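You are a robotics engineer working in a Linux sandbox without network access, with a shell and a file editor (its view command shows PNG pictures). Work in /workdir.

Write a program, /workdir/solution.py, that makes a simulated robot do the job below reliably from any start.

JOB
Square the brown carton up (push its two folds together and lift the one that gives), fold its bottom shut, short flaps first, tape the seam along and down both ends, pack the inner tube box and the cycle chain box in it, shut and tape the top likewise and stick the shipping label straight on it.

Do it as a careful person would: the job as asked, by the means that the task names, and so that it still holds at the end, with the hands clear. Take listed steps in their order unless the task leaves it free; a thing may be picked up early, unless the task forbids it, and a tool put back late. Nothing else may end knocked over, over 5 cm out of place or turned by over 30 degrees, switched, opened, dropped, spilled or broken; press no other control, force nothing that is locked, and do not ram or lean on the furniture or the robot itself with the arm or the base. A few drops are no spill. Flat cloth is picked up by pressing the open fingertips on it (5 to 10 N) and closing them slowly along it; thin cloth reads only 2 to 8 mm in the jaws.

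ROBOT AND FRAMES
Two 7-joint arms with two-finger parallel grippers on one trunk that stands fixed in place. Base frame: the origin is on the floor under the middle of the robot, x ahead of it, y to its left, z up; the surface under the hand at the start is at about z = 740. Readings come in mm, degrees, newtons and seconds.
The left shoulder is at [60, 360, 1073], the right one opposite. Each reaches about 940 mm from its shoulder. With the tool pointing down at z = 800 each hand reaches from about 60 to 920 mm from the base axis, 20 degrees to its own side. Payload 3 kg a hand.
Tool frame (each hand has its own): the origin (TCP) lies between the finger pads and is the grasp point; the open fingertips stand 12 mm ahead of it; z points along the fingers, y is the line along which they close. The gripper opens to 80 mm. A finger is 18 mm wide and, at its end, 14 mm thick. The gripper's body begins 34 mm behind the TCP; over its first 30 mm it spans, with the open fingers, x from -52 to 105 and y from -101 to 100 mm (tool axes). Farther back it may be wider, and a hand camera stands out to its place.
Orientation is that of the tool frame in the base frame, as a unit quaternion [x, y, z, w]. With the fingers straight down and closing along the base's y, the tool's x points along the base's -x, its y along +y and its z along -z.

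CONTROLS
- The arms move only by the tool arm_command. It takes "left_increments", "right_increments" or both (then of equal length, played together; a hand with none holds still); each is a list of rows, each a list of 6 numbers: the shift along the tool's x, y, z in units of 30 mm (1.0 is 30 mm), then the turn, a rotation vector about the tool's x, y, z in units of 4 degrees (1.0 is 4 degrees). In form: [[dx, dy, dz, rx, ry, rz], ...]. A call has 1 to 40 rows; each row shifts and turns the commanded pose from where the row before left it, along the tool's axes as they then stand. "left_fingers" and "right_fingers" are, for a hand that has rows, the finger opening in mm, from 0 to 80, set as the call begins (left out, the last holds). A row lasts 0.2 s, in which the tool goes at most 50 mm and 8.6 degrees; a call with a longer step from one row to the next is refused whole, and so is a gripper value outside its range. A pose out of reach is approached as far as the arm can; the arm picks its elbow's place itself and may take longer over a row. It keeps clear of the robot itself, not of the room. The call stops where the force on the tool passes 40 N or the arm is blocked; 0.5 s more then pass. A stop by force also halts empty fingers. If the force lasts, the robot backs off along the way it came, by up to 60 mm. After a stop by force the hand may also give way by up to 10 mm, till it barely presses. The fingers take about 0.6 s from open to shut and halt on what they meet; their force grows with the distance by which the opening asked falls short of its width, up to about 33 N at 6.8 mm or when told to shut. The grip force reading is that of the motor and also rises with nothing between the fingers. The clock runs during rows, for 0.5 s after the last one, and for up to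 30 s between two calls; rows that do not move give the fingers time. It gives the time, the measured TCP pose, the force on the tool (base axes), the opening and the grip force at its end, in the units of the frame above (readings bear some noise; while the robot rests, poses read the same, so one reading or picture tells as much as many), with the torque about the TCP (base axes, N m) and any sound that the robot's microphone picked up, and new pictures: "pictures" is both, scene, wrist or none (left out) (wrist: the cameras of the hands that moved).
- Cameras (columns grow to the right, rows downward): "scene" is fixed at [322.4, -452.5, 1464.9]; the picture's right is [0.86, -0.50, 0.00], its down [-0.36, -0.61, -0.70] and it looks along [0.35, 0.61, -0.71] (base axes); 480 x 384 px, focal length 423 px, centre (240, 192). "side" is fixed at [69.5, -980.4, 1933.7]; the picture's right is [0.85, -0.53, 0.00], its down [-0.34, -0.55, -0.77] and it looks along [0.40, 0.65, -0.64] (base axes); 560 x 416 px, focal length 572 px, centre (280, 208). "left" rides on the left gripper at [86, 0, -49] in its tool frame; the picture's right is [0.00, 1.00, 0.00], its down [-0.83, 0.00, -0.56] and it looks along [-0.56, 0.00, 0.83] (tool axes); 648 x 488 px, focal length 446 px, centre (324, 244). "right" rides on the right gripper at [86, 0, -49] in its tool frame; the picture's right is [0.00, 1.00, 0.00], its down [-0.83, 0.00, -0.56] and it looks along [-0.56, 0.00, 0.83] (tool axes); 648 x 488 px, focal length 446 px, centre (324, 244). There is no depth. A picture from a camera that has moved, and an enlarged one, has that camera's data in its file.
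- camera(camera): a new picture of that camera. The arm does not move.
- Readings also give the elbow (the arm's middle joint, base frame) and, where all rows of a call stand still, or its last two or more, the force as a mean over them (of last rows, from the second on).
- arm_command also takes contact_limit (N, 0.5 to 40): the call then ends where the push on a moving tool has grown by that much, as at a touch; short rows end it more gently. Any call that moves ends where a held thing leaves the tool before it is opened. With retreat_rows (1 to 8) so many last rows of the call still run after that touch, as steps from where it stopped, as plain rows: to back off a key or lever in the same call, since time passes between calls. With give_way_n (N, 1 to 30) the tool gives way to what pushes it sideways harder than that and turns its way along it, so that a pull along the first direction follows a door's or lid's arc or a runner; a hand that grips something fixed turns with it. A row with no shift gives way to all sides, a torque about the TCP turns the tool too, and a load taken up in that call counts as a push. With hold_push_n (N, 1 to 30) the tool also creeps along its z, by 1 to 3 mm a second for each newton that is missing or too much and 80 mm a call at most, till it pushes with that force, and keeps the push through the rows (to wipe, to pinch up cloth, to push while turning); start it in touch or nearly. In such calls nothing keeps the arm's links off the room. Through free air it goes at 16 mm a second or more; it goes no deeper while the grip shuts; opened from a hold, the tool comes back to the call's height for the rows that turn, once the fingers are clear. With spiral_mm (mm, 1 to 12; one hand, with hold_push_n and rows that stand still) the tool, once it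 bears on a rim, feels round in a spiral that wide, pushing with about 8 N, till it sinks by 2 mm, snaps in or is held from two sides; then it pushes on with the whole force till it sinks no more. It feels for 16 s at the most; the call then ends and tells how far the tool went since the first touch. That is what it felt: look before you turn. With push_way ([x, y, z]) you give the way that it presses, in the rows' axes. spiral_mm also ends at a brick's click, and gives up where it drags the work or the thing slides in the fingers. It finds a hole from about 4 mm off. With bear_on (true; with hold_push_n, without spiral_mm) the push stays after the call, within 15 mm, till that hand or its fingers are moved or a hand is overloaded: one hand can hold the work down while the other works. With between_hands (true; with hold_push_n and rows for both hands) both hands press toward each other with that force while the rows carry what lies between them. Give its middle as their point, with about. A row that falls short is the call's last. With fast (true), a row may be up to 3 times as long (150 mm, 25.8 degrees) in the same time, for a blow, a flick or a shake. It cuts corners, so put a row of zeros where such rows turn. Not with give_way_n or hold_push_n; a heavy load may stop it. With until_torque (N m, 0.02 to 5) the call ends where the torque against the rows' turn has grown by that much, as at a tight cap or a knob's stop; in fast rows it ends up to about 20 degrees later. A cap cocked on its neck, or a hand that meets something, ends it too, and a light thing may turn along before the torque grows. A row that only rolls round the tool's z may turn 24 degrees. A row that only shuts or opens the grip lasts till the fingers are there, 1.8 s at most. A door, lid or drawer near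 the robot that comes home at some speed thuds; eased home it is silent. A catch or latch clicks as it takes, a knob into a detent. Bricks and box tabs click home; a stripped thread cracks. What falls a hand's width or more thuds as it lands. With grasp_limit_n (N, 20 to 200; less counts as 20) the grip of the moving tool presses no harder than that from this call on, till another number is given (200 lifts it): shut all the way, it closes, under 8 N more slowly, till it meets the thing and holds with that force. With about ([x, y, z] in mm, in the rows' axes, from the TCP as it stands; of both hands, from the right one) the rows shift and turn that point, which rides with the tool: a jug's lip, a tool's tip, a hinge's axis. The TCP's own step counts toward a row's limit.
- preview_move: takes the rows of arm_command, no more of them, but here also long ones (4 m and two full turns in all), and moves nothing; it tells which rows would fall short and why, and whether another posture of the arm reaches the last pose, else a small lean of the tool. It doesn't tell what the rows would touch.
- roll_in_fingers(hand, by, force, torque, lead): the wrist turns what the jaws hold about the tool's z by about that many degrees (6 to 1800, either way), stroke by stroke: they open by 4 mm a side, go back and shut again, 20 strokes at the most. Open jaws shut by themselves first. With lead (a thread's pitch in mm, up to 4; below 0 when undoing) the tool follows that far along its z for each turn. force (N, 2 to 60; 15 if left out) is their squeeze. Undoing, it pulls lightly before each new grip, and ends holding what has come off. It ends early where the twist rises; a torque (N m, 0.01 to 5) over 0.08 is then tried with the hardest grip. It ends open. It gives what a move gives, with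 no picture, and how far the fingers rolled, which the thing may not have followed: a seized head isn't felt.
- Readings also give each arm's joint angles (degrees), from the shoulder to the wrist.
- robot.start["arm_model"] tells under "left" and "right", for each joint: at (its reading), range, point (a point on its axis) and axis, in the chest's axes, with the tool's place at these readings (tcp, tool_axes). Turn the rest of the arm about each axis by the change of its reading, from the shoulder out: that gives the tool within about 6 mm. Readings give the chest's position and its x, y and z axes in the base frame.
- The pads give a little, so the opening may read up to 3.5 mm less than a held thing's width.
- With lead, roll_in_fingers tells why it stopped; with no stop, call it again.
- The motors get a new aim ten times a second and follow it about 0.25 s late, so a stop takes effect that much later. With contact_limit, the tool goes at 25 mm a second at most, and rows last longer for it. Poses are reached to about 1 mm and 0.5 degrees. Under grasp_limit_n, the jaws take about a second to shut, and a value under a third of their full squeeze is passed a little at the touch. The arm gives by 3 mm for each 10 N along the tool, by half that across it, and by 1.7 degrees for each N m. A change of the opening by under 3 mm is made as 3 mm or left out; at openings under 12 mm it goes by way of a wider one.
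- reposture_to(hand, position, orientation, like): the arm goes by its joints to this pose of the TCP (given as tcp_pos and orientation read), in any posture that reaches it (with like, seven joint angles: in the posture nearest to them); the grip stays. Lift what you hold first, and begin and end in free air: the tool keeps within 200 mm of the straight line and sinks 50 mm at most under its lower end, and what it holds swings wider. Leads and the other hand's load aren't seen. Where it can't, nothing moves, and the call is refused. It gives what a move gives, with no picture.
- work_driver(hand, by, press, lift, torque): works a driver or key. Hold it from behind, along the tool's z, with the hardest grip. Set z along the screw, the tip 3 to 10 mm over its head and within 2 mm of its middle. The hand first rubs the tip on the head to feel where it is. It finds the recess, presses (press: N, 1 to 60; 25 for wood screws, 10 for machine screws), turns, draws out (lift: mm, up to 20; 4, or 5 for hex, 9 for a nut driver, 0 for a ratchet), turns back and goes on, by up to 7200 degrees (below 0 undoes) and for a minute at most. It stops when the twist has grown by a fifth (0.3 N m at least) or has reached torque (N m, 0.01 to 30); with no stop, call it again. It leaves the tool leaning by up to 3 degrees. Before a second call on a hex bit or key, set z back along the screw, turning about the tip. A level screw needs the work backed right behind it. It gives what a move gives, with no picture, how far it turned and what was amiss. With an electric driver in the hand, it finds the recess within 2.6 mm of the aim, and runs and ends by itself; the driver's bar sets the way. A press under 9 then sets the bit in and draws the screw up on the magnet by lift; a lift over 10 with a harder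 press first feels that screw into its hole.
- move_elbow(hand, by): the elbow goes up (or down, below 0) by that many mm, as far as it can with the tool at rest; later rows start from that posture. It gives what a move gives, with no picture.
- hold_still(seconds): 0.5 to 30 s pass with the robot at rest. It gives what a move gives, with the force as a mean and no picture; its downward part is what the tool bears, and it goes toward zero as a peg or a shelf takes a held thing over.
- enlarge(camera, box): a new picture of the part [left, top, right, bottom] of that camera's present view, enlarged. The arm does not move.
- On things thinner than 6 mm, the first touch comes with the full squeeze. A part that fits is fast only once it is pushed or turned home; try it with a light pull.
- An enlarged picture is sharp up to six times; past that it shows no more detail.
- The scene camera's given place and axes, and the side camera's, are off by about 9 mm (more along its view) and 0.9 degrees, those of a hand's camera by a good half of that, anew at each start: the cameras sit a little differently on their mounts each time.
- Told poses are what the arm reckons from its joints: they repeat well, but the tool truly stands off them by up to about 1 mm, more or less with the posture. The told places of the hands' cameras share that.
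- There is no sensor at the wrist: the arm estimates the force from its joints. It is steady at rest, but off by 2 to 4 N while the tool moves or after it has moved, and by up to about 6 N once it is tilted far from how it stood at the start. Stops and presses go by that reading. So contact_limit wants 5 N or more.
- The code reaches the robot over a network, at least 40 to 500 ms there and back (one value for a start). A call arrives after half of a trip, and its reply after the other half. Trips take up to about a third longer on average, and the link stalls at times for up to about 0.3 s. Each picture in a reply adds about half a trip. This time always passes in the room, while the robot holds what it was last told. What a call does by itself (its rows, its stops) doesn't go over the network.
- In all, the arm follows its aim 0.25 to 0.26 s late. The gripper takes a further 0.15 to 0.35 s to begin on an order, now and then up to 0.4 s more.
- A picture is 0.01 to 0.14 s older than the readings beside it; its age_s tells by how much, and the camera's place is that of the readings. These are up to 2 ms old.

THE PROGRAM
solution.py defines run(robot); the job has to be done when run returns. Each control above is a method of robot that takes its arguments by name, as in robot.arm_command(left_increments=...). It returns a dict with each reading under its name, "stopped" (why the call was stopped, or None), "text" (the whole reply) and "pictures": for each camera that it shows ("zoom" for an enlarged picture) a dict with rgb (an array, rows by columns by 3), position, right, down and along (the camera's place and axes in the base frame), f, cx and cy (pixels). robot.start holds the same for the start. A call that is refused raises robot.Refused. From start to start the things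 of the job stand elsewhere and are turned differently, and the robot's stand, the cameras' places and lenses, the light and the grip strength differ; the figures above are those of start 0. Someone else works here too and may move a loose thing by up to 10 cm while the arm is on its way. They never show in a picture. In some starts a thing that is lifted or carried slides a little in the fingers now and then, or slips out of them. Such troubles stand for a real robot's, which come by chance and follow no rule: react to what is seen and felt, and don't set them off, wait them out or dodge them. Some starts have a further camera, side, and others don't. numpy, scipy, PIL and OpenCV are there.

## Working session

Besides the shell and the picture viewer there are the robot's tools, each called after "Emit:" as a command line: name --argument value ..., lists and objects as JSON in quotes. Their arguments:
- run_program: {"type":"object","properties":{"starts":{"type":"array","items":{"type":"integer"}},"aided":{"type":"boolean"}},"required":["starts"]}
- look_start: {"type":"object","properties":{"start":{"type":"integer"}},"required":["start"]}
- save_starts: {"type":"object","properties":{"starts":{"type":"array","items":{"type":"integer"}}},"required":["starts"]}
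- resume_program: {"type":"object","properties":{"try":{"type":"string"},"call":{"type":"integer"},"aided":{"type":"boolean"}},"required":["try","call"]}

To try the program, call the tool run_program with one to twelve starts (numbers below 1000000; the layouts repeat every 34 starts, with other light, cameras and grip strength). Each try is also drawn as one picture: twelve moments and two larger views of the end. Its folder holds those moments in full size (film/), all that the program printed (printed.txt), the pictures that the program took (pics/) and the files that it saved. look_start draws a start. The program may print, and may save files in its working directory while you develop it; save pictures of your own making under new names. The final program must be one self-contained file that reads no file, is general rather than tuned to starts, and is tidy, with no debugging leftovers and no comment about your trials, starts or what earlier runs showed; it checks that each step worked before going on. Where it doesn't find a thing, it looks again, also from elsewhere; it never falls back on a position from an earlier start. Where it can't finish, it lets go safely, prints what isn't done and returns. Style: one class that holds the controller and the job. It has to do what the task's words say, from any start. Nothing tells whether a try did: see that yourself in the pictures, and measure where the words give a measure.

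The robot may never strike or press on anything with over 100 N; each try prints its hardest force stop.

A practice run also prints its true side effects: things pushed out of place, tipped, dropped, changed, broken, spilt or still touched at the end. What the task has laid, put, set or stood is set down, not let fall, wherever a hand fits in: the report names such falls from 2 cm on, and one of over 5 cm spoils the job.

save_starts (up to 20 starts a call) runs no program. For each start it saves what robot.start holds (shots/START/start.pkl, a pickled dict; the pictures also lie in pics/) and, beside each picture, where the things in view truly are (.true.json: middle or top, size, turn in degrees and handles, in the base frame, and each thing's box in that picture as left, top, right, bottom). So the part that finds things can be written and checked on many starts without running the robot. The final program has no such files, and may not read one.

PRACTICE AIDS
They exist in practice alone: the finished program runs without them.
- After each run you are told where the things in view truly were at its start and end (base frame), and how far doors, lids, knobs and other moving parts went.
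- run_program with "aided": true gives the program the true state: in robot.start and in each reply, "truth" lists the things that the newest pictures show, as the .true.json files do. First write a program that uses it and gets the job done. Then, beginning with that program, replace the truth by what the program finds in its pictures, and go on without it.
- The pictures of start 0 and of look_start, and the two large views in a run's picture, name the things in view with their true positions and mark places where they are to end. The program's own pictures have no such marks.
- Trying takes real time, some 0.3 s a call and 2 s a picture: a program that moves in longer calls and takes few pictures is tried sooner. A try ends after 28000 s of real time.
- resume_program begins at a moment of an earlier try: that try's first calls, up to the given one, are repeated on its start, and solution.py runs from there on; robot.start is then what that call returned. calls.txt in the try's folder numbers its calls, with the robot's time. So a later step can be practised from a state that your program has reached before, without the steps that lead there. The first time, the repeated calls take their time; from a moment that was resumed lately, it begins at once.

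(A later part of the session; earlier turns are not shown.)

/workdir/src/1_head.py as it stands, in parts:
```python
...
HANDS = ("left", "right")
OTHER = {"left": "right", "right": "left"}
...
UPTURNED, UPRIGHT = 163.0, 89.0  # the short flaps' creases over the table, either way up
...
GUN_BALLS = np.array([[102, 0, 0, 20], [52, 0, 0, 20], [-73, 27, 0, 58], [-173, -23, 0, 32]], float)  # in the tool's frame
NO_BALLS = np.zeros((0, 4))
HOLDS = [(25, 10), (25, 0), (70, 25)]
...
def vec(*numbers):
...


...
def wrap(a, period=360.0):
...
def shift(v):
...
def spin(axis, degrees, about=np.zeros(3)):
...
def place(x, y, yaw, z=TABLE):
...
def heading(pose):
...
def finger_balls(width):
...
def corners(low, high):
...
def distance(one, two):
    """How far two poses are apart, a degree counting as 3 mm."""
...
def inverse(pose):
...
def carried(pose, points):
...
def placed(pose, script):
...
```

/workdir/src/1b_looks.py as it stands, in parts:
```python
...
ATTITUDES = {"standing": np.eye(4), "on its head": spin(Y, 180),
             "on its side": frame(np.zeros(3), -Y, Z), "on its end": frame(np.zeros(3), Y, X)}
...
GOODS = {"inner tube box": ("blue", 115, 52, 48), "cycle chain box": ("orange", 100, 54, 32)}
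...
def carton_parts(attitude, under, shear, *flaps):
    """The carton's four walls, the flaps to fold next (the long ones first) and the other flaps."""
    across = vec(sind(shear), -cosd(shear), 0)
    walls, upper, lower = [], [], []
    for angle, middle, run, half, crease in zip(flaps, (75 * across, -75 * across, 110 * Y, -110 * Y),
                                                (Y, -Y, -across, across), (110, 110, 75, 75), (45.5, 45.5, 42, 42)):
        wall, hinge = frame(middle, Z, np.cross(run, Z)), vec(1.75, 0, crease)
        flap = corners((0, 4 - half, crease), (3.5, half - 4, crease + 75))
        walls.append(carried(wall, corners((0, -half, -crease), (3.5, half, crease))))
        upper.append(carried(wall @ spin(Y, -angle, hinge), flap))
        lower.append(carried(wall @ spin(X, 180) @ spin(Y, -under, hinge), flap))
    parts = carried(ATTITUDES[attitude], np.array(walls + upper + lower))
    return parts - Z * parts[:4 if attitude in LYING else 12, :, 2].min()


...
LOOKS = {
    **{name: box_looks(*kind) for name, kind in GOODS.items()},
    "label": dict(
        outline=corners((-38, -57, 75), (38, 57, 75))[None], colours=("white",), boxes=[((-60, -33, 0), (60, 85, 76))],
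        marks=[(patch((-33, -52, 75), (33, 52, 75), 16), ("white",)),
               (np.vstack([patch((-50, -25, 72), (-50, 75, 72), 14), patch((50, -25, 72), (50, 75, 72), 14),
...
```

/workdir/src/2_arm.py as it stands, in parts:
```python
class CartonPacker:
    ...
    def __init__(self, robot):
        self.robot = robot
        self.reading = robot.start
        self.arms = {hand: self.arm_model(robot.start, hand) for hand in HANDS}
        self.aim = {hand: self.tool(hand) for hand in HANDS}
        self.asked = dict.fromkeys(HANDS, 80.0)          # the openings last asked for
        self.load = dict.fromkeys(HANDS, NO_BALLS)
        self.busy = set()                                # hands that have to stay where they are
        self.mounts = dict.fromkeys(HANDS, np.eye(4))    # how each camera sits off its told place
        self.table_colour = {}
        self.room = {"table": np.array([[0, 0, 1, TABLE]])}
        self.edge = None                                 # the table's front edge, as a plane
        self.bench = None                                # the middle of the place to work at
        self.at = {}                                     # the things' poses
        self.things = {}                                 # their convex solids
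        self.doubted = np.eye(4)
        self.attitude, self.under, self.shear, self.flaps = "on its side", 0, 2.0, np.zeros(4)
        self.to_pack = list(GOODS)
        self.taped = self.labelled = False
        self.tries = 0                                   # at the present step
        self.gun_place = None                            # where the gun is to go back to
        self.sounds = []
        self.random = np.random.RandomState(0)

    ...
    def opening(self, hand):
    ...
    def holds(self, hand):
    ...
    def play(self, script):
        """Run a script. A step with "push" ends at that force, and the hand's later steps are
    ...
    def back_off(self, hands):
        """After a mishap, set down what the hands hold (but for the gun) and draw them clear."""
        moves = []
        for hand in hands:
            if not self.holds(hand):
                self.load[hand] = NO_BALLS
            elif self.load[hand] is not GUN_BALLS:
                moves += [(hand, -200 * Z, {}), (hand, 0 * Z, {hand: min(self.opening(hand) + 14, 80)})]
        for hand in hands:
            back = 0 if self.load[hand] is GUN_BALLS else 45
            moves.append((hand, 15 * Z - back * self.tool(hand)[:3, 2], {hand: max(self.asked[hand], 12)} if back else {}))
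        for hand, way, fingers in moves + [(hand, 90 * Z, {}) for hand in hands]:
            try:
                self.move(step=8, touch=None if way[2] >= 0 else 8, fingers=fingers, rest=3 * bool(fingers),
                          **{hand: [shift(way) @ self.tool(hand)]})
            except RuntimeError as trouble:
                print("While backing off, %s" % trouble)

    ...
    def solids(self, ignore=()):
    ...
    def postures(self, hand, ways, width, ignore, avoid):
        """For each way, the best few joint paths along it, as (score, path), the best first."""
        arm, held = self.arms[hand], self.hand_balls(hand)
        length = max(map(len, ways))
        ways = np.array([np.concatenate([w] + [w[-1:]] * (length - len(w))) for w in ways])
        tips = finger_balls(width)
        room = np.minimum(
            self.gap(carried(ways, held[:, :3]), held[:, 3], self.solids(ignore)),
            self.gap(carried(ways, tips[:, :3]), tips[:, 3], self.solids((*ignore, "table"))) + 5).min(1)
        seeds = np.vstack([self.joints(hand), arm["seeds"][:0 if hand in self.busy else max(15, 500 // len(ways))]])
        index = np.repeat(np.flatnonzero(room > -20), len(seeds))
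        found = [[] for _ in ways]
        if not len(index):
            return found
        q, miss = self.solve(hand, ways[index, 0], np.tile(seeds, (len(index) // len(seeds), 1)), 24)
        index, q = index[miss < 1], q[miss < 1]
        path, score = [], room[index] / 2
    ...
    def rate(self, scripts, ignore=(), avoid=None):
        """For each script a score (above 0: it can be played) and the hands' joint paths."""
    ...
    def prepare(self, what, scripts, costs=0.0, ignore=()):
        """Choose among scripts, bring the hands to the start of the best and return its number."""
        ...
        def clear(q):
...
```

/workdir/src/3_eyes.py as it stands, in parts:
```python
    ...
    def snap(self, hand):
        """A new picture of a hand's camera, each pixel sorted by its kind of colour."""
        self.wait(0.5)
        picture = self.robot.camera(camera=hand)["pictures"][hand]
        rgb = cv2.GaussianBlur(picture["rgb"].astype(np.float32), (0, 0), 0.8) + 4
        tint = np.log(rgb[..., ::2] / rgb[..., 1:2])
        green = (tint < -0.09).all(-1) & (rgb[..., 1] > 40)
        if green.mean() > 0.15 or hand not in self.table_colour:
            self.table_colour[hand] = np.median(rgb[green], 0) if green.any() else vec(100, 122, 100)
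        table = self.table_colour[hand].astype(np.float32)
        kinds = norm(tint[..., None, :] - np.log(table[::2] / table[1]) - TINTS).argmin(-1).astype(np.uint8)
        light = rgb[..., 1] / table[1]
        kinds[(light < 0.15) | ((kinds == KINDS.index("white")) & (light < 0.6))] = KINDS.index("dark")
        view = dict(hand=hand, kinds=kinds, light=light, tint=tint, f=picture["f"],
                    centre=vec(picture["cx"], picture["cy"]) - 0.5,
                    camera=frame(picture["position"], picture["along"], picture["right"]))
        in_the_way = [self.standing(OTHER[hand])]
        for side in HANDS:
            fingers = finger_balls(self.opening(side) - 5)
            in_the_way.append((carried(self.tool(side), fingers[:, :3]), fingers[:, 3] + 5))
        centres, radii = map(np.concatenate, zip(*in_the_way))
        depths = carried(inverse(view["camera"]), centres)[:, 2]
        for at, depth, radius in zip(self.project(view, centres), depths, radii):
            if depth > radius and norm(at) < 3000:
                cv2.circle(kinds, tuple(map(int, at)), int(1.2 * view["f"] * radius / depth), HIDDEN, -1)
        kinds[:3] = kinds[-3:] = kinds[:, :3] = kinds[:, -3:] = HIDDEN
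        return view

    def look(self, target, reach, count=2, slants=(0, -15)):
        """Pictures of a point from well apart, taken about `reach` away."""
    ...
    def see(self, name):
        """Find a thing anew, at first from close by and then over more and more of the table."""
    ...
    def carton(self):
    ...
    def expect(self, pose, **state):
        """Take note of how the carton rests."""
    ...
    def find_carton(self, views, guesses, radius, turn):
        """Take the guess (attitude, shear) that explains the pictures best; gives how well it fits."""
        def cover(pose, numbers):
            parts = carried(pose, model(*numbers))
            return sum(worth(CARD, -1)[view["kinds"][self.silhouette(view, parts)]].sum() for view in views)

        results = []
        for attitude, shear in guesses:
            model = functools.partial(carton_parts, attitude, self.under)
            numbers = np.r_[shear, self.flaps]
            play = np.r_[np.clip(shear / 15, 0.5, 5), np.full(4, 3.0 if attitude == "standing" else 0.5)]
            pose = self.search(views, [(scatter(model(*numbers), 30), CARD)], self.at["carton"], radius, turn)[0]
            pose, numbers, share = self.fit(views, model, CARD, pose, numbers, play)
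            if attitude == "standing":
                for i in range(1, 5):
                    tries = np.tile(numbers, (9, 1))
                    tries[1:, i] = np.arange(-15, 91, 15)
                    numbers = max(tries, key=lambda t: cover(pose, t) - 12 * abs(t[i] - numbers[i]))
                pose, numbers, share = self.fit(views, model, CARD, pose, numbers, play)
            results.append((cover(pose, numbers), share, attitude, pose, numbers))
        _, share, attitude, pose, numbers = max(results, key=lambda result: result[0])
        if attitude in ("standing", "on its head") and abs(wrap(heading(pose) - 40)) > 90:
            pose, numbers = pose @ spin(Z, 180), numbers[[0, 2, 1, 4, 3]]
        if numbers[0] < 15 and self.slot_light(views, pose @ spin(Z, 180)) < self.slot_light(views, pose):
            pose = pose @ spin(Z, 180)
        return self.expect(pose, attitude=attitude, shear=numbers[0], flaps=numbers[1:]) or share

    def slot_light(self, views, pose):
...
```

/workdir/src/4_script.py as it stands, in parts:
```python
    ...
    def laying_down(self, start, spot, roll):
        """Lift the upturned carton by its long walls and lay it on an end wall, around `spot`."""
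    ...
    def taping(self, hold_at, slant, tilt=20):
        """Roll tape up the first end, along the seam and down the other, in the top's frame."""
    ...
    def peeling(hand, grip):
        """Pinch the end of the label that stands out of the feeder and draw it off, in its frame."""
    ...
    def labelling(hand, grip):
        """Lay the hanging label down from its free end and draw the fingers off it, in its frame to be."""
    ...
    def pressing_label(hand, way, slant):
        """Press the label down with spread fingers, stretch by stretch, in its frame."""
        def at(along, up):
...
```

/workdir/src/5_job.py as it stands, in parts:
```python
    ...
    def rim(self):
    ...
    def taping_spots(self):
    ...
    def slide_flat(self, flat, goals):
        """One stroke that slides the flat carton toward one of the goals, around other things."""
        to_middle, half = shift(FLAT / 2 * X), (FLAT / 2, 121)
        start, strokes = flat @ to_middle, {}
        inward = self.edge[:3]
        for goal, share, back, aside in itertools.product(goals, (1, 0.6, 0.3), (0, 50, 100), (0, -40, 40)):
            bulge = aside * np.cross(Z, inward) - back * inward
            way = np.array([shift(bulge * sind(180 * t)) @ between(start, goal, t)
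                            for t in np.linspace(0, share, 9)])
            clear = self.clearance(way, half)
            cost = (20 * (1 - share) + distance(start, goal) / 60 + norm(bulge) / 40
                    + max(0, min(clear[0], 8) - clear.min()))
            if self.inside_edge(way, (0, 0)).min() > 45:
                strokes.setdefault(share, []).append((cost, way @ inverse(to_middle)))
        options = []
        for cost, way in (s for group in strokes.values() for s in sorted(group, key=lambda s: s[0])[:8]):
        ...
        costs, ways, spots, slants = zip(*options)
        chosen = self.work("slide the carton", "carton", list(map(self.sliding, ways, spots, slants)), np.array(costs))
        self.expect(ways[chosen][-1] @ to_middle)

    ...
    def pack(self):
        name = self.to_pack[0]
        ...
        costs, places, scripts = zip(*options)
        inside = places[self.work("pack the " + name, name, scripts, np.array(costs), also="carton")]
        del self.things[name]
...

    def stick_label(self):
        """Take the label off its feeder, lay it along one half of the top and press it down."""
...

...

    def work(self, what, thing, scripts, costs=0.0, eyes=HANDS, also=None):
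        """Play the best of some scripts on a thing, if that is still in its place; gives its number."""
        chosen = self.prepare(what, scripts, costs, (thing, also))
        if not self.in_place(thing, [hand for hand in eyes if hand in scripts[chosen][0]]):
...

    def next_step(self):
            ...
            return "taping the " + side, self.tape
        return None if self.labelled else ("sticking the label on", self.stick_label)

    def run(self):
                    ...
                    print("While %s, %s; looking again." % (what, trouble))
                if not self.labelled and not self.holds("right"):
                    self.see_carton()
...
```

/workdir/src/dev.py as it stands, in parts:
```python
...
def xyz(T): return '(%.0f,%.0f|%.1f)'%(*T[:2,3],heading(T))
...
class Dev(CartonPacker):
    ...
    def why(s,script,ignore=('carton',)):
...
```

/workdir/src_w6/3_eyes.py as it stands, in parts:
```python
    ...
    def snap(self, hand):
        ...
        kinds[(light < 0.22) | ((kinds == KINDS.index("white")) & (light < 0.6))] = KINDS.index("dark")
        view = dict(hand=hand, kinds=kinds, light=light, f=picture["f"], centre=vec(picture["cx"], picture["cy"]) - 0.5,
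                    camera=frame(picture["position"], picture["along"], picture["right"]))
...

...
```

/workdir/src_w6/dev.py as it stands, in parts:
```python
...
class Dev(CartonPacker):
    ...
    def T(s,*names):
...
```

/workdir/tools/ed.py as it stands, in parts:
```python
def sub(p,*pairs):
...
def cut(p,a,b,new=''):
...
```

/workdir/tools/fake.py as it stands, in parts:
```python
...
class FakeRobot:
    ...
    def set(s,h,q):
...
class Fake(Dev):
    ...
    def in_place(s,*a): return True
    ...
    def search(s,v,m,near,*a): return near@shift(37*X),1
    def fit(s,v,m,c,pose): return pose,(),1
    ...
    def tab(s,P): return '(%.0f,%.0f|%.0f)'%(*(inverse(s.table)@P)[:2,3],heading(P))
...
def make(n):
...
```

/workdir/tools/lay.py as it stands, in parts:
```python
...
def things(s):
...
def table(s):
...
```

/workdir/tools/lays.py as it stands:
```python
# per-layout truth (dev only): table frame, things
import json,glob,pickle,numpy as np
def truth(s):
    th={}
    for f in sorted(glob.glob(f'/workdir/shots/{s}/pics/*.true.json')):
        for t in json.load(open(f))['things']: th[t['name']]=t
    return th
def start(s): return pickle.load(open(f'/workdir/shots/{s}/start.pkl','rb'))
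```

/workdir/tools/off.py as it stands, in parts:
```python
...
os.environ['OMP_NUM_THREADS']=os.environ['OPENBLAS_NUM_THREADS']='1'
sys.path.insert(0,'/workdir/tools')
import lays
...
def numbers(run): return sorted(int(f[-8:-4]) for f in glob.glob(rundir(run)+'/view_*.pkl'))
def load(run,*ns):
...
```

```bash
cd /workdir && cat > /tmp/e.py <<'E'
import sys; sys.path.insert(0,'/workdir/tools')
from ed import *
sub('1b_looks.py','corners((0, 4 - half, crease), (3.5, half - 4, crease + 75))','corners((0, 3 - half, crease), (3.5, half - 3, crease + 75))',
'''    parts = carried(ATTITUDES[attitude], np.array(walls + upper + lower))''','''    rest = ATTITUDES[attitude] @ spin(Z, 90 - shear if attitude == "on its end" else 0)
    parts = carried(rest, np.array(walls + upper + lower))''')
sub('3_eyes.py','(light < 0.6))','(light < 0.9))','light=light, tint=tint, f=','light=light, f=',
'''        return self.expect(pose, attitude=attitude, shear=numbers[0], flaps=numbers[1:]) or share''','''        self.expect(pose, attitude=attitude, shear=numbers[0], flaps=numbers[1:])
        return share''')
E
python3 /tmp/e.py; cat > /tmp/t.py <<'E'
exec(open('/workdir/tools/fake.py').read().split("if __name__")[0])
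import collections
for n in range(34):
    b=make(n); L=b.at['label']; T=inverse(b.table)
    out=''
    for hand in HANDS:
        opts=[(aside,roll) for aside in (0,-16,16,-32,32) for roll in (90,-90)]
        r=b.rate([placed(L,b.peeling(hand,spin(Z,roll)@spin(Y,aside))) for aside,roll in opts],('carton','label'))
        out+=' | '+' '.join('%3.0f'%max(-9,s) for s,_ in r)
    print('%2d'%n,b.tab(T@L if 0 else L),xyz(L),out)
E
python3 /tmp/t.py; python3 tools/off.py 66 4 400 573p 576p 584p 586p
```

```text
 0 (321,-153|-120) (746,372|-120.0)  |  -9  -9  -9  -9  -9  -9  -9  -9  -9  -9 |  -9  -9  -9  -9  -9  -9  -9  -9  -9  -9
 1 (234,-90|-119) (659,435|-119.0)  |  -9  -9  -9  -9  -9  -9  -9  -9  -9  -9 |  -9  -9  -9  -9  -9  -9  -9  -9  -9  -9
 2 (367,-141|-102) (792,434|-102.0)  |  -9  -9  -9  -9  -9  -9  -9  -9  -9  -9 |  -9  -9  -9  -9  -9  -9  -9  -9  -9  -9
 3 (305,-119|-110) (730,456|-110.0)  |  -9  -9   2  -9  -9  -9  -9  -9  -9  -9 |  -9  -9  -9  -9  -9  -9  -9  -9  -9  -9
 4 (330,-147|-104) (705,428|-104.0)  |  -9  -9  -9  -9  -9  -9  -3  -9  -9  -3 |  -9  -9  -9  -9  -9  -9  -9  -9  -9  -9
 5 (333,-176|-94) (708,399|-94.0)  |  -9  -9  -9  -9  -9  -9  -8  -8  -8  -8 |  -9  -9  -9  -9  -9  -9  -9  -9  -9  -9
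 6 (252,-78|-89) (677,447|-89.0)  |  -9  -9  -9  -9  -9  -9  -9  -9  -9  -9 |  -9  -9  -9  -9  -9  -9  -9  -9  -9  -9
 7 (308,-140|-90) (733,385|-90.0)  |  -9  -9  -6  -9  -9  -6  -6  -9  -9  -6 |  -9  -9  -9  -9  -9  -9  -9  -9  -9  -9
 8 (314,-142|-112) (689,383|-112.0)  |  -9  -9  -8  -9  -9  -8  -9  -9  -9  -9 |  -9  -9  -9  -9  -9  -9  -9  -9  -9  -9
 9 (308,-140|-90) (683,435|-90.0)  |  -4  -4  -2  -9  -9  -2  -3  -9  -9  -3 |  -9  -9  -9  -9  -9  -9  -9  -9  -9  -9
10 (290,-132|-63) (715,393|-63.0)  |  -7  -7  -2  -9  -9  -2  -0  -9  -9   0 |  -9  -9  -9  -9  -9  -9  -9  -9  -9  -9
11 (325,-112|-94) (800,463|-94.0)  |   5  -2  -3  -9  -9  -3  -8  -9  -9  -8 |  -9  -9  -9  -9  -9  -9  -9  -9  -9  -9
12 (324,-165|-116) (925,-204|-116.0)  |  -9  -9  -9  -9  -9  -9  -9  -9  -9  -9 |  -9  -9  -9  -9  -9  -9  -6  -9  -9  -6
13 (341,-135|-92) (766,390|-92.0)  |  -4  -4  -9  -0  -0  -9  -9  -9  -9  -9 |  -9  -9  -9  -9  -9  -9  -9  -9  -9  -9
14 (309,-140|-135) (932,-176|-135.0)  |  -9  -9  -9  -9  -9  -9  -9  -9  -9  -9 |  -9  -9  -9  -9  -9  -9  -9  -9  -9  -9
15 (219,-79|-93) (594,546|-93.0)  |   6  -9  -0  -9  -9  -9   0  -9  -9   0 |  -9  -9  -9  -9  -9  -9  -9  -9  -9  -9
16 (308,-140|-90) (683,435|-90.0)  |  -0  -1   5  -9  -4   5   7  -9  -9   7 |  -9  -9  -9  -9  -9  -9  -9  -9  -9  -9
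17 (239,-82|-84) (564,443|-84.0)  |  -9  -9  -4  -9  -9  -4  -6  -9  -9  -6 |  -9  -9  -9  -9  -9  -9  -9  -9  -9  -9
18 (348,-147|-78) (773,378|-78.0)  |  -9  -9  -5  -9  -9  -5  -0  -9  -9   0 |  -9  -9  -9  -9  -9  -9  -9  -9  -9  -9
19 (308,-140|-90) (683,435|-90.0)  |   0   0  -5  -9   5  -4  -9  -9  -9  -9 |  -9  -9  -9  -9  -9  -9  -9  -9  -9  -9
20 (344,-111|-116) (819,414|-116.0)  |  -9  -9  -4  -9  -9  -9  -6  -9  -9  -9 |  -9  -9  -9  -9  -9  -9  -9  -9  -9  -9
21 (306,-142|-75) (631,433|-75.0)  |  -4  -4  -6  -4  -4  -5  -9  -9  -6  -9 |  -9  -9  -9  -9  -9  -9  -9  -9  -9  -9
22 (348,-162|-69) (823,363|-69.0)  |  -9  -9  -9  -9  -9  -9  -4  -9  -9  -4 |  -9  -9  -9  -9  -9  -9  -9  -9  -9  -9
23 (308,-140|-90) (733,385|-90.0)  |  -4  -4  -1  -1  -1  -1  -1  -9  -9  -1 |  -9  -9  -9  -9  -9  -9  -9  -9  -9  -9
24 (267,-156|-141) (821,-228|-141.0)  |  -3  -4  -4  -9  -9  -4  -5  -9  -9  -3 |  -3  -4  -4  -4  -4  -4  -2  -9  -9  -2
25 (357,-120|-89) (632,455|-89.0)  |  -9  -9  -9  -9  -9  -9  -9  -9  -9  -9 |  -9  -9  -9  -9  -9  -9  -9  -9  -9  -9
26 (361,-181|-91) (736,394|-91.0)  |   5  -0   4   0   3   4   4   1   2   4 |  -9  -9  -9  -9  -9  -9  -9  -9  -9  -9
27 (239,-100|-136) (841,-168|-136.0)  |  -9  -9  -9  -9  -9  -9  -9  -9  -9  -9 |  -9  -9  -9  -9  -9  -9  -9  -9  -9  -9
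28 (310,-145|-117) (735,430|-117.0)  |  -9  -9   9  -9  -9  -9  -9  -9  -9  -9 |  -9  -9  -9  -9  -9  -9  -9  -9  -9  -9
29 (199,-182|-130) (826,-128|-130.0)  |  -9  -9  -9  -9  -9  -9  -6  -9  -9  -6 |  -9  -9  -9  -9  -9  -9  -6  -9  -9  -6
30 (314,-132|-92) (539,393|-92.0)  |  -9  -9   3  -9  -5   3  -3  -9  -9  -3 |  -9  -9  -9  -9  -9  -9  -9  -9  -9  -9
31 (336,-106|-85) (661,419|-85.0)  |  -1  -1  -2  -9  -1  -2  -6  -9  -9  -6 |  -9  -9  -9  -9  -9  -9  -9  -9  -9  -9
32 (328,-100|-116) (803,425|-116.0)  |  -9  -9  -9  -9  -9  -9   1  -9  -9  -9 |  -9  -9  -9  -9  -9  -9  -9  -9  -9  -9
33 (287,-71|-90) (712,504|-90.0)  |   7  -9   0  -9  -9  -6  -3  -9  -9  -3 |  -9  -9  -9  -9  -9  -9  -9  -9  -9  -9
```

View /workdir/v/a.png

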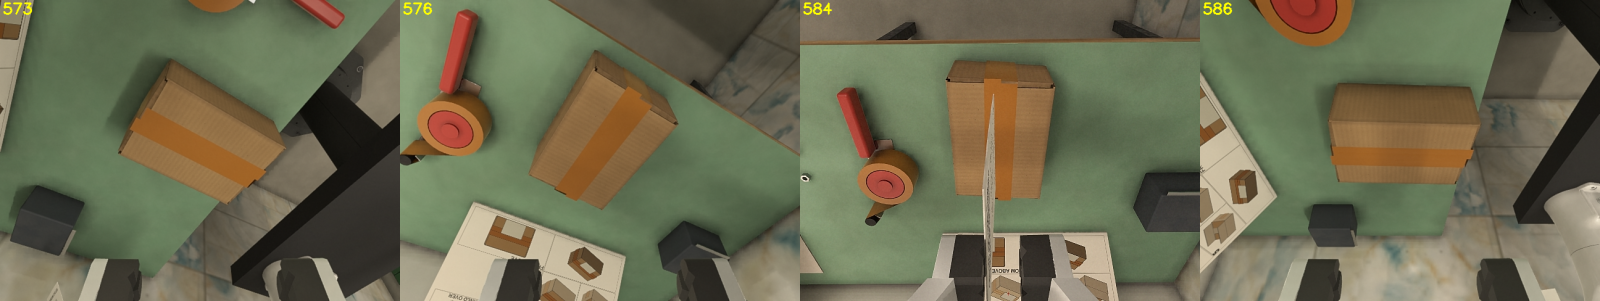

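```bash
cd /workdir && cat > /tmp/t.py <<'E'
exec(open('/workdir/tools/fake.py').read().split("if __name__")[0])
for n,hand,opts in ((9,'left',((0,90),(0,-90))),(0,'left',((0,90),(0,-90),(-32,90),(32,90))),(6,'left',((0,90),(0,-90))),(2,'left',((0,90),(0,-90))),(14,'right',((0,90),(0,-90))),(27,'right',((0,90),(0,-90)))):
    b=make(n); L=b.at['label']
    for aside,roll in opts:
        print(n,aside,roll,end=''); b.why(placed(L,b.peeling(hand,spin(Z,roll)@spin(Y,aside))),('carton','label'))
E
python3 /tmp/t.py; python3 tools/lay.py >/dev/null 2>&1; ls -la v/lay.png
```

```text
9 0 90    left: inner tube box -4@3 cycle chain box -7@2 | arm 6 q5 7@2/9 own 127@5 miss 0
9 0 -90    left: inner tube box -4@3 cycle chain box -7@2 | arm 4 q7 7@5/9 own 117@3 miss 0
0 0 90    left: left -49@5 inner tube box -15@3 | arm 4 q5 36@3/9 own 10@5 miss 0
0 0 -90    left: left -49@5 inner tube box -15@3 | arm -71 q6 0@2/9 own -142@7 miss 5
0 -32 90    left: table 20@2 inner tube box -26@3 cycle chain box 24@3 | arm -50 q2 0@1/9 own 46@3 miss 3
0 32 90    left: table 20@2 left -147@5 inner tube box -4@3 | arm -37 q2 43@3/9 own -74@8 miss 0
6 0 90    left: inner tube box -23@3 | arm 6 q5 7@2/9 own 65@5 miss 0
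6 0 -90    left: left -24@3 inner tube box -23@3 | arm 4 q7 7@5/9 own 90@4 miss 0
2 0 90    left: inner tube box -23@3 | arm 18 q5 28@4/9 own 44@5 miss 0
2 0 -90    left: left 2@5 inner tube box -23@3 | arm 2 q7 3@5/9 own 93@5 miss 0
14 0 90    right: inner tube box -23@3 cycle chain box -6@2 | arm -5 q4 -5@3/9 own 94@3 miss 3
14 0 -90    right: inner tube box -23@3 cycle chain box -6@2 | arm -5 q4 -5@3/9 own 92@3 miss 3
27 0 90    right: inner tube box -23@3 cycle chain box 23@3 | arm 19 q2 40@3/9 own 95@4 miss 0
27 0 -90    right: left -7@5 inner tube box -23@3 cycle chain box 23@3 | arm 18 q4 39@3/9 own 87@4 miss 0
-rw-r--r-- 1 agent agent 188505 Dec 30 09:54 v/lay.png
```

View /workdir/v/lay.png

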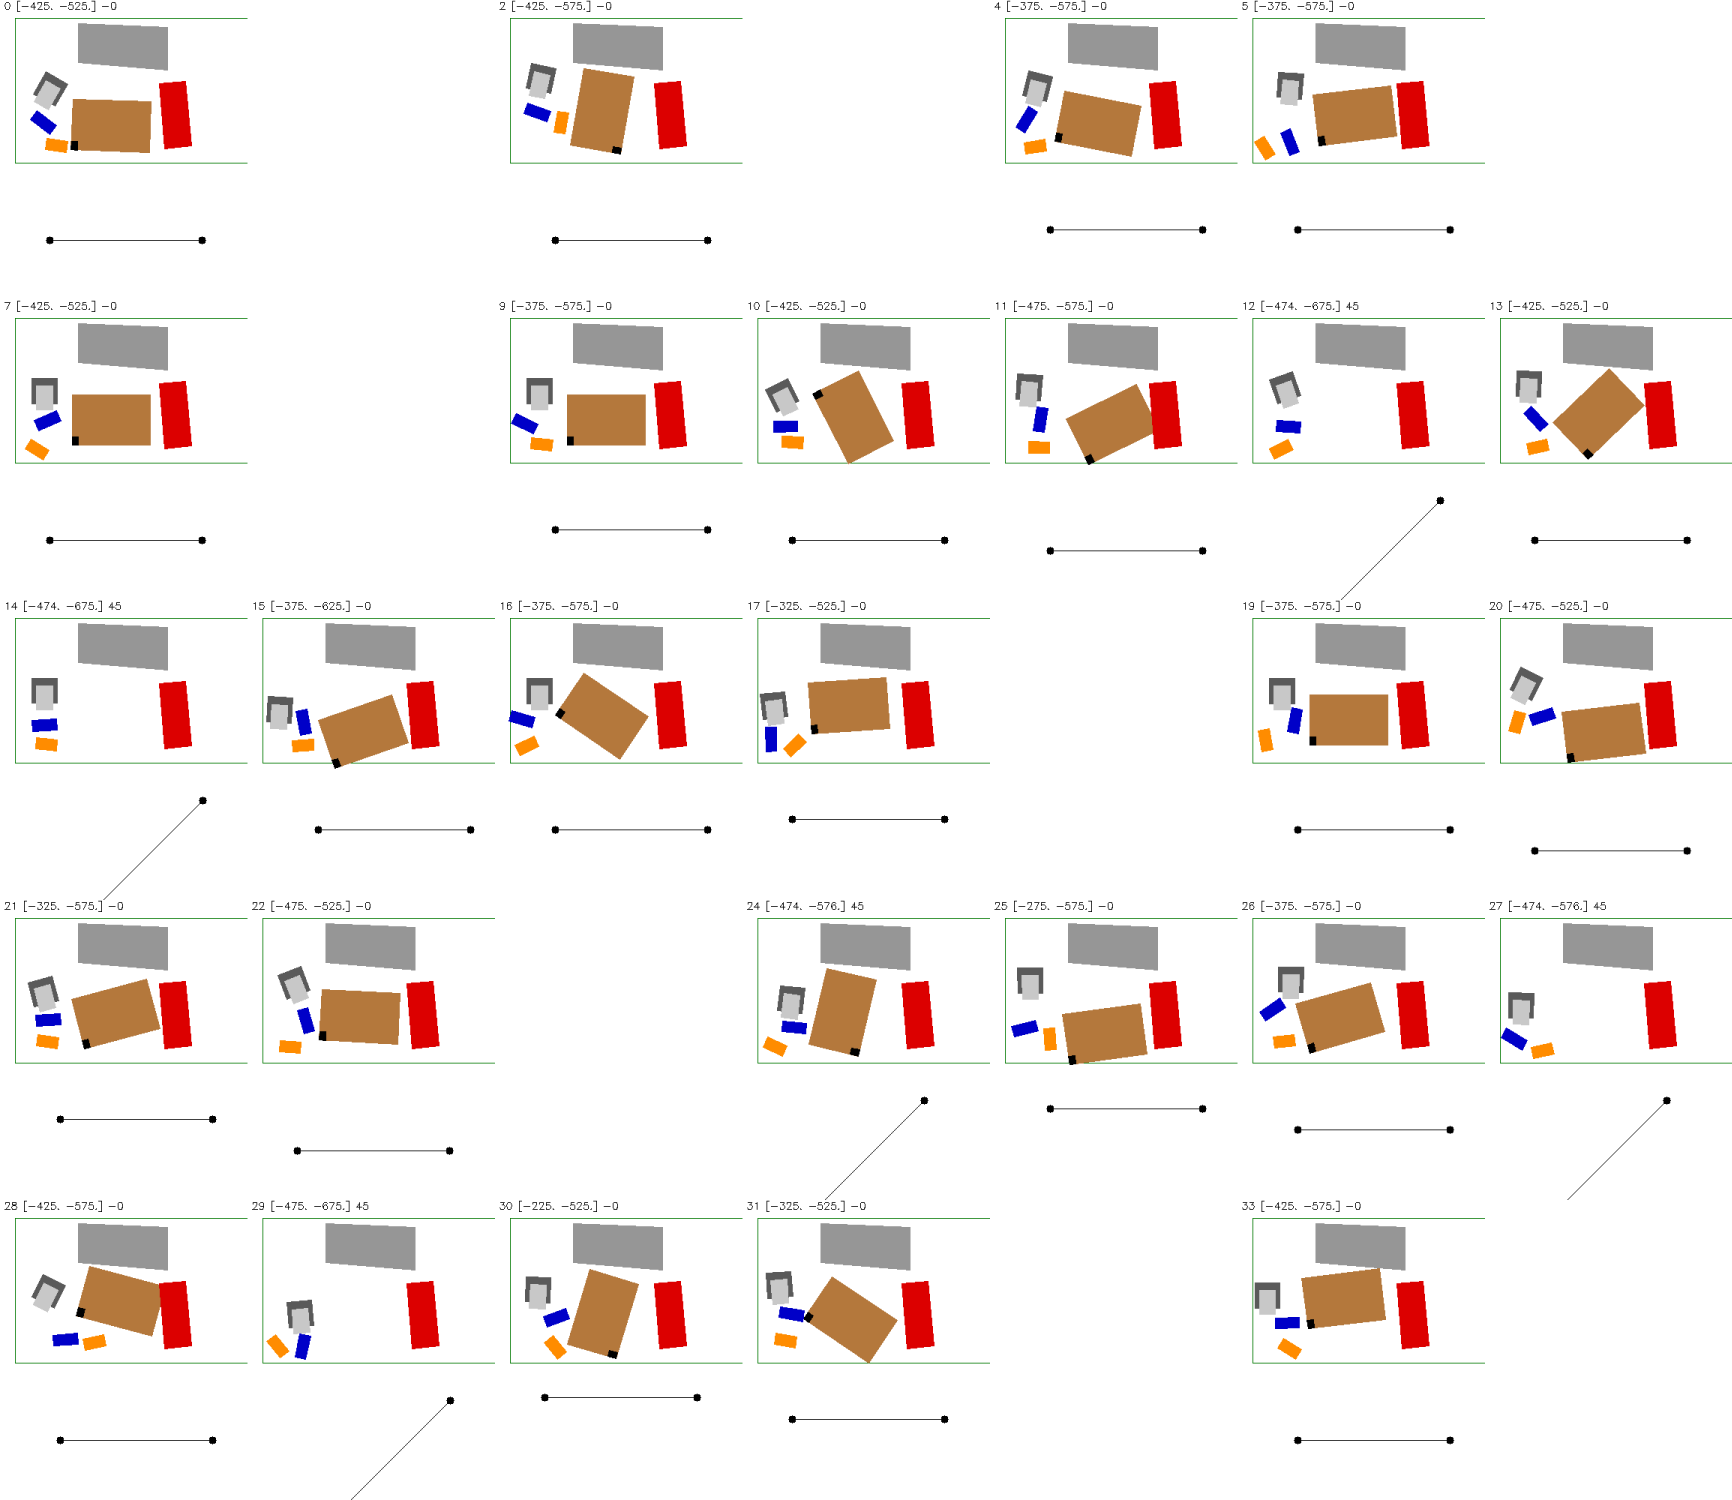

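```bash
cd /workdir && cat > /tmp/t.py <<'E'
exec(open('/workdir/tools/fake.py').read().split("if __name__")[0])
A=(0,20,40,60)
def one(n):
    b=make(n); L=b.at['label']; T=inverse(b.table)
    for g in GOODS: del b.things[g]
    out=''
    for hand in HANDS:
        for roll in (90,-90):
            r=b.rate([placed(L,b.peeling(hand,spin(Z,roll)@spin(Y,a*np.sign(roll)))) for a in (-60,-40,-20,0,20,40)],('carton','label'))
            out+=' |'+' '.join('%2.0f'%s if s>-3 else ' .' for s,_ in r)
    return '%2d'%n+' %-16s'%b.tab(L)+out
from multiprocessing import Pool
for r in Pool(2).imap(one,range(34)): print(r)
E
python3 /tmp/t.py
```

```text
 0 (321,-153|-120)  | 4 -3  9  .  .  . | 4 -3  .  .  .  . | .  .  .  .  .  . | .  .  .  .  .  .
 1 (234,-90|-119)   | 4  .  .  .  .  . | .  .  .  .  .  . | .  .  .  .  .  . | .  .  .  .  .  .
 2 (367,-141|-102)  | 4  7  5 11  .  . | 4  8  2  1  .  . | .  .  .  .  .  . | .  .  .  .  .  .
 3 (305,-119|-110)  | 4  4  6  .  .  . | 4  3  .  .  .  . | .  .  .  .  .  . | .  .  .  .  .  .
 4 (330,-147|-104)  | 4  8  1 11  .  . | 4  8  1  .  .  . | .  .  .  .  .  . | .  .  .  .  .  .
 5 (333,-176|-94)   | 4  8 10  8 11  . | 4  8 10  5  .  . | .  .  .  .  .  . | .  .  .  .  .  .
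 6 (252,-78|-89)    | 4  8  1  6  .  . | 4  8  1  .  .  . | .  .  .  .  .  . | .  .  .  .  .  .
 7 (308,-140|-90)   | 4  8 10  5  6  . | 4  8 10  4  1  . | .  .  .  .  .  . | .  .  .  .  .  .
 8 (314,-142|-112)  | 4  7  0  .  .  . | 4  8 -2  .  .  . | .  .  .  .  .  . | .  .  .  .  .  .
 9 (308,-140|-90)   | 4  8 10  6  6  . | 4  8 10  4  .  . | .  .  .  .  .  . | .  .  .  .  .  .
10 (290,-132|-63)   | 4  8 10 11 -0  8 | 4  8 11 11  2 -1 | .  .  .  .  .  . | .  .  .  .  .  .
11 (325,-112|-94)   | 4  8  4 11  .  . | 4  8  5 -2  .  . | .  .  .  .  .  . | .  .  .  .  .  .
12 (324,-165|-116)  | .  .  .  .  .  . | .  .  .  .  .  . | 4  7 11 12 11  . | 4  8 10 11 10  .
13 (341,-135|-92)   | 4  8 10  9 -1  . | 4  8 10  5 -1  . | .  .  .  .  .  . | .  .  .  .  .  .
14 (309,-140|-135)  | .  .  .  .  .  . | .  .  .  .  .  . | .  8 10  .  .  . | .  8 10  .  .  .
15 (219,-79|-93)    | 4  8  .  6  .  . | 4  8  .  .  .  . | .  .  .  .  .  . | .  .  .  .  .  .
16 (308,-140|-90)   | 4  8 10  6  6  . | 4  8 10  4  .  . | .  .  .  .  .  . | .  .  .  .  .  .
17 (239,-82|-84)    | 4  7  7  .  .  . | 4  7  7  .  .  . | .  .  .  .  .  . | .  .  .  .  .  .
18 (348,-147|-78)   | 4  8 10 10 10  . | 4  8 11 10  8  . | .  .  .  .  .  . | .  .  .  .  .  .
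19 (308,-140|-90)   | 4  8 10  6  6  . | 4  8 10  4  .  . | .  .  .  .  .  . | .  .  .  .  .  .
20 (344,-111|-116)  | 4  .  4  .  .  . | 4  .  .  .  .  . | .  .  .  .  .  . | .  .  .  .  .  .
21 (306,-142|-75)   | 4  8 10  1  8  0 | 4  8 11  3  2  . | .  .  .  .  .  . | .  .  .  .  .  .
22 (348,-162|-69)   | 4  7 10 11  7  8 | 4  8 11 11  6  7 | .  .  .  .  .  . | .  .  .  .  .  .
23 (308,-140|-90)   | 4  8 10  5  6  . | 4  8 10  4  1  . | .  .  .  .  .  . | .  .  .  .  .  .
24 (267,-156|-141)  | .  . -2 -2  .  . | .  . -2 -2  .  . | .  8 11 12 -1  . | .  8 10 11 -1  .
25 (357,-120|-89)   | 4  8  7  3 -1  . | 4  8  7  3  .  . | .  .  .  .  .  . | .  .  .  .  .  .
26 (361,-181|-91)   | 4  8 10  6 11  . | 4  8 10  5  1  . | .  .  .  .  .  . | .  .  .  .  .  .
27 (239,-100|-136)  | .  7 11 12  .  . | .  8  9  .  .  . | .  8 11 12  .  . | .  8  9  .  .  .
28 (310,-145|-117)  | 4  . 10  .  .  . | 4  .  .  .  .  . | .  .  .  .  .  . | .  .  .  .  .  .
29 (199,-182|-130)  | 4  7 10 11 10  0 | 4  8 10 11 10  0 | .  8 11 12 11  . | .  8 10 11 10  .
30 (314,-132|-92)   | 4  6  4  .  .  . | 4  7  4  .  .  . | .  4  .  .  .  . | .  4  .  .  .  .
31 (336,-106|-85)   | 4  8 10  1  1  . | 4  8 10  2  .  . | .  .  .  .  .  . | .  .  .  .  .  .
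32 (328,-100|-116)  | 4  . -1  .  .  . | 1  .  .  .  .  . | .  .  .  .  .  . | .  .  .  .  .  .
33 (287,-71|-90)    | 4  8  3 11  .  . | 4  8  .  .  .  . | .  .  .  .  .  . | .  .  .  .  .  .
```

```bash
cd /workdir && cat > /tmp/e.py <<'E'
import sys; sys.path.insert(0,'/workdir/tools')
from ed import *
cut('5_job.py','    def stick_label(self):','    def work(self','''    def label_spots(self):
        """Where the label's frame may come to lie: along either half of the top, either way round."""
        return [self.at["carton"] @ spin(Z, turn) @ shift(vec(side, 0, UPRIGHT + 6 - 75))
                for turn in (0, 180) for side in (-33, 33)]

    def take_label(self):
        """Pinch the label off its feeder, with a grip that can also lay it on the carton."""
        label = self.see("label")
        options = [(abs(aside) / 8, hand, spin(Z, roll) @ spin(Y, aside), spot) for aside in range(-60, 61, 15)
                   for hand in HANDS for roll in (90, -90) for spot in self.label_spots()]
        scripts = [placed(label, self.peeling(hand, grip)) + placed(spot, self.labelling(hand, grip))
                   for _, hand, grip, spot in options]
        chosen = self.prepare("take the label", scripts, np.array([option[0] for option in options]))
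        _, hand, self.label_grip, _ = options[chosen]
        if not self.in_place("label", [hand]):
            raise RuntimeError("the label is not where it was")
        self.play(scripts[chosen][:4])
        self.busy = {hand}
        self.play(scripts[chosen][4:6])

    def stick_label(self):
        """Lay the label on the carton, let go of it and press it down."""
        hand, = self.busy
        spots = self.label_spots()
        scripts = [placed(spot, self.labelling(hand, self.label_grip)) for spot in spots]
        if self.tries > 1:
            self.busy = set()
        try:
            chosen = self.prepare("lay the label", [[{hand: [self.aim[hand]]}] * len(self.busy) + s for s in scripts])
        finally:
            self.busy = {hand}
        self.play(scripts[chosen][:3])
        self.label_spot = spots[chosen]
        try:
            holding = [script[:3] for script in self.pressings([OTHER[hand]])]
            holding = holding[self.prepare("hold the label down", holding)]
            self.play(holding)
        except RuntimeError:
            holding = []
        self.busy = set()
        self.play(scripts[chosen][3:] + [dict(step, step=20) for step in holding[:1]])

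    def pressings(self, hands):
        return [placed(self.label_spot, self.pressing_label(hand, way, slant)) for hand in hands
                for way, slant in ((Y, 0), (-Y, 0), (Y, -25), (-Y, 25))]

    def press_label(self):
        """Find the label on the carton, press it down all along and see that it lies straight."""
        self.find_label()
        scripts = self.pressings(HANDS)
        self.play(scripts[self.prepare("press the label down", scripts)])
        self.find_label()
        self.labelled = True
        if abs(wrap(heading(self.label_spot) - heading(self.at["carton"]), 180)) > 8:
            raise RuntimeError("the label is not straight")

    def find_label(self):
        looks, near, self.label_spot = LOOKS["label"], self.label_spot, None
        views = self.look(carried(near, 75 * Z), 400)
        pose, score = self.search(views, looks["marks"][:1], near, 112, 36)
        if score < 0.6:
            raise RuntimeError("the label is not seen on the carton")
        self.label_spot = self.fit(views, lambda: looks["outline"], looks["colours"], pose)[0]

''')
sub('5_job.py','''        return None if self.labelled else ("sticking the label on", self.stick_label)''','''        if self.label_spot is None:
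            return ("sticking the label on", self.stick_label) if self.busy else ("taking the label", self.take_label)
        return None if self.labelled else ("pressing the label down", self.press_label)''',
'''                if not self.labelled and not self.holds("right"):''','''                if self.label_spot is None and self.load["right"] is NO_BALLS:''',
'''costs=0.0, eyes=HANDS, also=None):''','''costs=0.0, eyes=HANDS):''','(thing, also))','(thing, "carton"))','''np.array(costs), also="carton")''','np.array(costs))')
sub('2_arm.py','''        self.sounds = []
''','''        self.label_grip = self.label_spot = None         # how the label is held, and where it was laid
        self.sounds = []
''',
'''self.solids((*ignore, "table"))) + 5).min(1)''','''self.solids((*ignore, *worked_on))) + 5).min(1)''',
'''        tips = finger_balls(width)
''','''        tips, worked_on = finger_balls(width), ("table", "carton") if self.taped else ("table",)
''',
'''        """After a mishap, set down what the hands hold (but for the gun) and draw them clear."""
        moves = []
        for hand in hands:
            if not self.holds(hand):
                self.load[hand] = NO_BALLS
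            elif self.load[hand] is not GUN_BALLS:
                moves += [(hand, -200 * Z, {}), (hand, 0 * Z, {hand: min(self.opening(hand) + 14, 80)})]
        for hand in hands:
            back = 0 if self.load[hand] is GUN_BALLS else 45
''','''        """After a mishap, set down what the hands hold (but for gun and label) and draw them clear."""
        moves = []
        for hand in hands:
            if not self.holds(hand):
                self.load[hand] = NO_BALLS
            elif self.load[hand] is NO_BALLS and hand not in self.busy:
                moves += [(hand, -200 * Z, {}), (hand, 0 * Z, {hand: min(self.opening(hand) + 14, 80)})]
        for hand in hands:
            back = 0 if self.load[hand] is GUN_BALLS or hand in self.busy else 45
''')
sub('3_eyes.py','''np.full(4, 3.0 if attitude == "standing" else 0.5)]''','''np.full(4, 3.0 if loose else 0.5)]''',
'''            numbers = np.r_[shear, self.flaps]
''','''            numbers, loose = np.r_[shear, self.flaps], attitude == "standing" and not self.taped
''','''            if attitude == "standing":
                for i''','''            if loose:
                for i''')
E
python3 /tmp/e.py; cat > /tmp/t.py <<'E'
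exec(open('/workdir/tools/fake.py').read().split("if __name__")[0])
def one(n):
    b=make(n); b.under=90*(n>100)
    out=''
    for under in (0,90):
        b.under=under
        if under:
            for g in GOODS: del b.things[g]
        sp=b.taping_spots(); out+='\n%d u%d'%(n,under)
        for s in sp[:4]:
            sc=[]
            for d in ((0,0,0),(4,0,2),(-4,0,-2),(0,4,-2),(0,-4,2)):
                top=shift(vec(*d[:2],0))@s@spin(Z,d[2])@shift((b.rim()+6)*Z); b.load['right']=GUN_BALLS
                sc.append(max(x for x,_ in b.rate([placed(top,b.taping(*h,t)) for h in HOLDS for t in (20,10,30)],('carton',))))
            b.load['right']=NO_BALLS
            out+=' %s%s'%(b.tab(s),np.round(sc).astype(int))
    return out
from multiprocessing import Pool
for r in Pool(2).imap(one,(12,14,24,27,29,30)): print(r,end='')
E
python3 /tmp/t.py
```

```text
12 u0 (141,-427|115)[-99 -99 -99 -99 -99] (152,-427|100)[-99 -99 -99 -99 -99] (152,-484|100)[-19 -10  -9  -9 -99] (169,-399|100)[-99 -99 -99 -99 -99]
12 u90 (161,-484|85)[10 12  8  9 12] (169,-399|70)[10  9  9 10  9] (159,-427|70)[6 5 5 6 5] (169,-568|85)[4 3 3 5 2]
14 u0 (141,-427|115)[-99 -99 -99 -99 -99] (152,-371|100)[-99 -99 -99 -99 -99] (152,-427|100)[-99 -99 -99 -99 -99] (152,-484|100)[-19 -11  -9  -9 -99]
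14 u90 (161,-484|85)[10 12  8  8 12] (169,-399|70)[10  9  9 10  9] (159,-371|70)[7 6 6 4 6] (159,-427|70)[6 5 5 6 4]
24 u0 (169,-470|85)[  0 -99   4   5 -99]
24 u90 (169,-470|85)[4 3 4 6 2]
27 u0 (161,-385|85)[ 9 12  7  7 11]
27 u90 (161,-385|85)[9 6 8 8 7] (169,-470|85)[4 3 3 5 2]
29 u0 (140,-428|115)[-99 -99 -99 -99 -99] (152,-428|100)[-99 -99 -99 -99 -99] (152,-484|100)[-19 -27  -9 -10 -99] (168,-456|100)[-99 -99 -99 -99 -99]
29 u90 (161,-484|85)[10 12  8  9 12] (168,-399|70)[10  9  9 10  9] (159,-428|70)[6 5 5 6 5] (168,-569|85)[3 3 3 5 2]
30 u0 (225,-425|100)[11 11 11 12 10] (265,-505|85)[ 8  8  9 10  7] (225,-465|85)[ 8 10  4  4  9] (265,-425|100)[15 16 15 16 14]
30 u90 (185,-425|100)[8 7 8 9 7] (225,-425|85)[ 7 11  2  3 11] (225,-465|85)[10 11  5  5 10]
```

```bash
cd /workdir && cat > /tmp/t.py <<'E'
exec(open('/workdir/tools/fake.py').read().split("if __name__")[0])
def one(n):
    b=make(n); out=''
    for x,y,h in {12:((161,-484,85),(169,-399,70),(152,-484,100)),24:((169,-470,85),(161,-385,85))}[n]:
        p=b.table@shift(vec(x,y,0)); start=place(*p[:2,3],h)
        spots = b.spots((70, 90, 110), (90, 100), (85, 92), 50)
        spots = spots[np.argsort([distance(spot, start) for spot in spots])[:30]]
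        r=np.reshape([s for s,_ in b.rate([b.laying_down(start, spot, roll)[1] for spot in spots for roll in (-60, -45, -30)],('carton',))],(-1,3))
        i=r.max(1).argmax(); print(n,x,y,h,r[i],b.tab(spots[i])); 
        b.why(b.laying_down(start, spots[i], -45)[1])
one(12); one(24)
E
python3 /tmp/t.py
```

```text
12 161 -484 85 [-0.5 -2.5  6.5] (139,-533|90)
    left: | arm 19 q7 32@15/16 own 119@13 miss 0
    right: tape gun -5@2 | arm 19 q7 41@15/16 own 132@13 miss 0
    pair 99 (np.int64(0), np.int64(16), np.int64(16))
12 169 -399 70 [12.6 16.  13.3] (139,-462|90)
    left: | arm 19 q2 28@2/16 own 87@2 miss 0
    right: | arm 19 q7 36@15/16 own 128@13 miss 0
    pair 99 (np.int64(0), np.int64(16), np.int64(16))
12 152 -484 100 [10.7  5.6  6.8] (139,-498|90)
    left: | arm 18 q5 23@3/16 own 115@13 miss 0
    right: tape gun 11@2 | arm 19 q7 37@15/16 own 130@2 miss 0
    pair 99 (np.int64(0), np.int64(16), np.int64(16))
24 169 -470 85 [5.8 2.1 6.7] (162,-505|90)
    left: | arm 19 q7 32@15/16 own 118@13 miss 0
    right: tape gun 4@2 | arm 19 q7 44@15/16 own 111@13 miss 0
    pair 99 (np.int64(0), np.int64(16), np.int64(16))
24 161 -385 85 [13.7 15.7 13.1] (162,-505|90)
    left: | arm 19 q7 33@15/16 own 84@2 miss 0
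    right: | arm 19 q7 44@15/16 own 111@13 miss 0
    pair 99 (np.int64(0), np.int64(16), np.int64(16))
```

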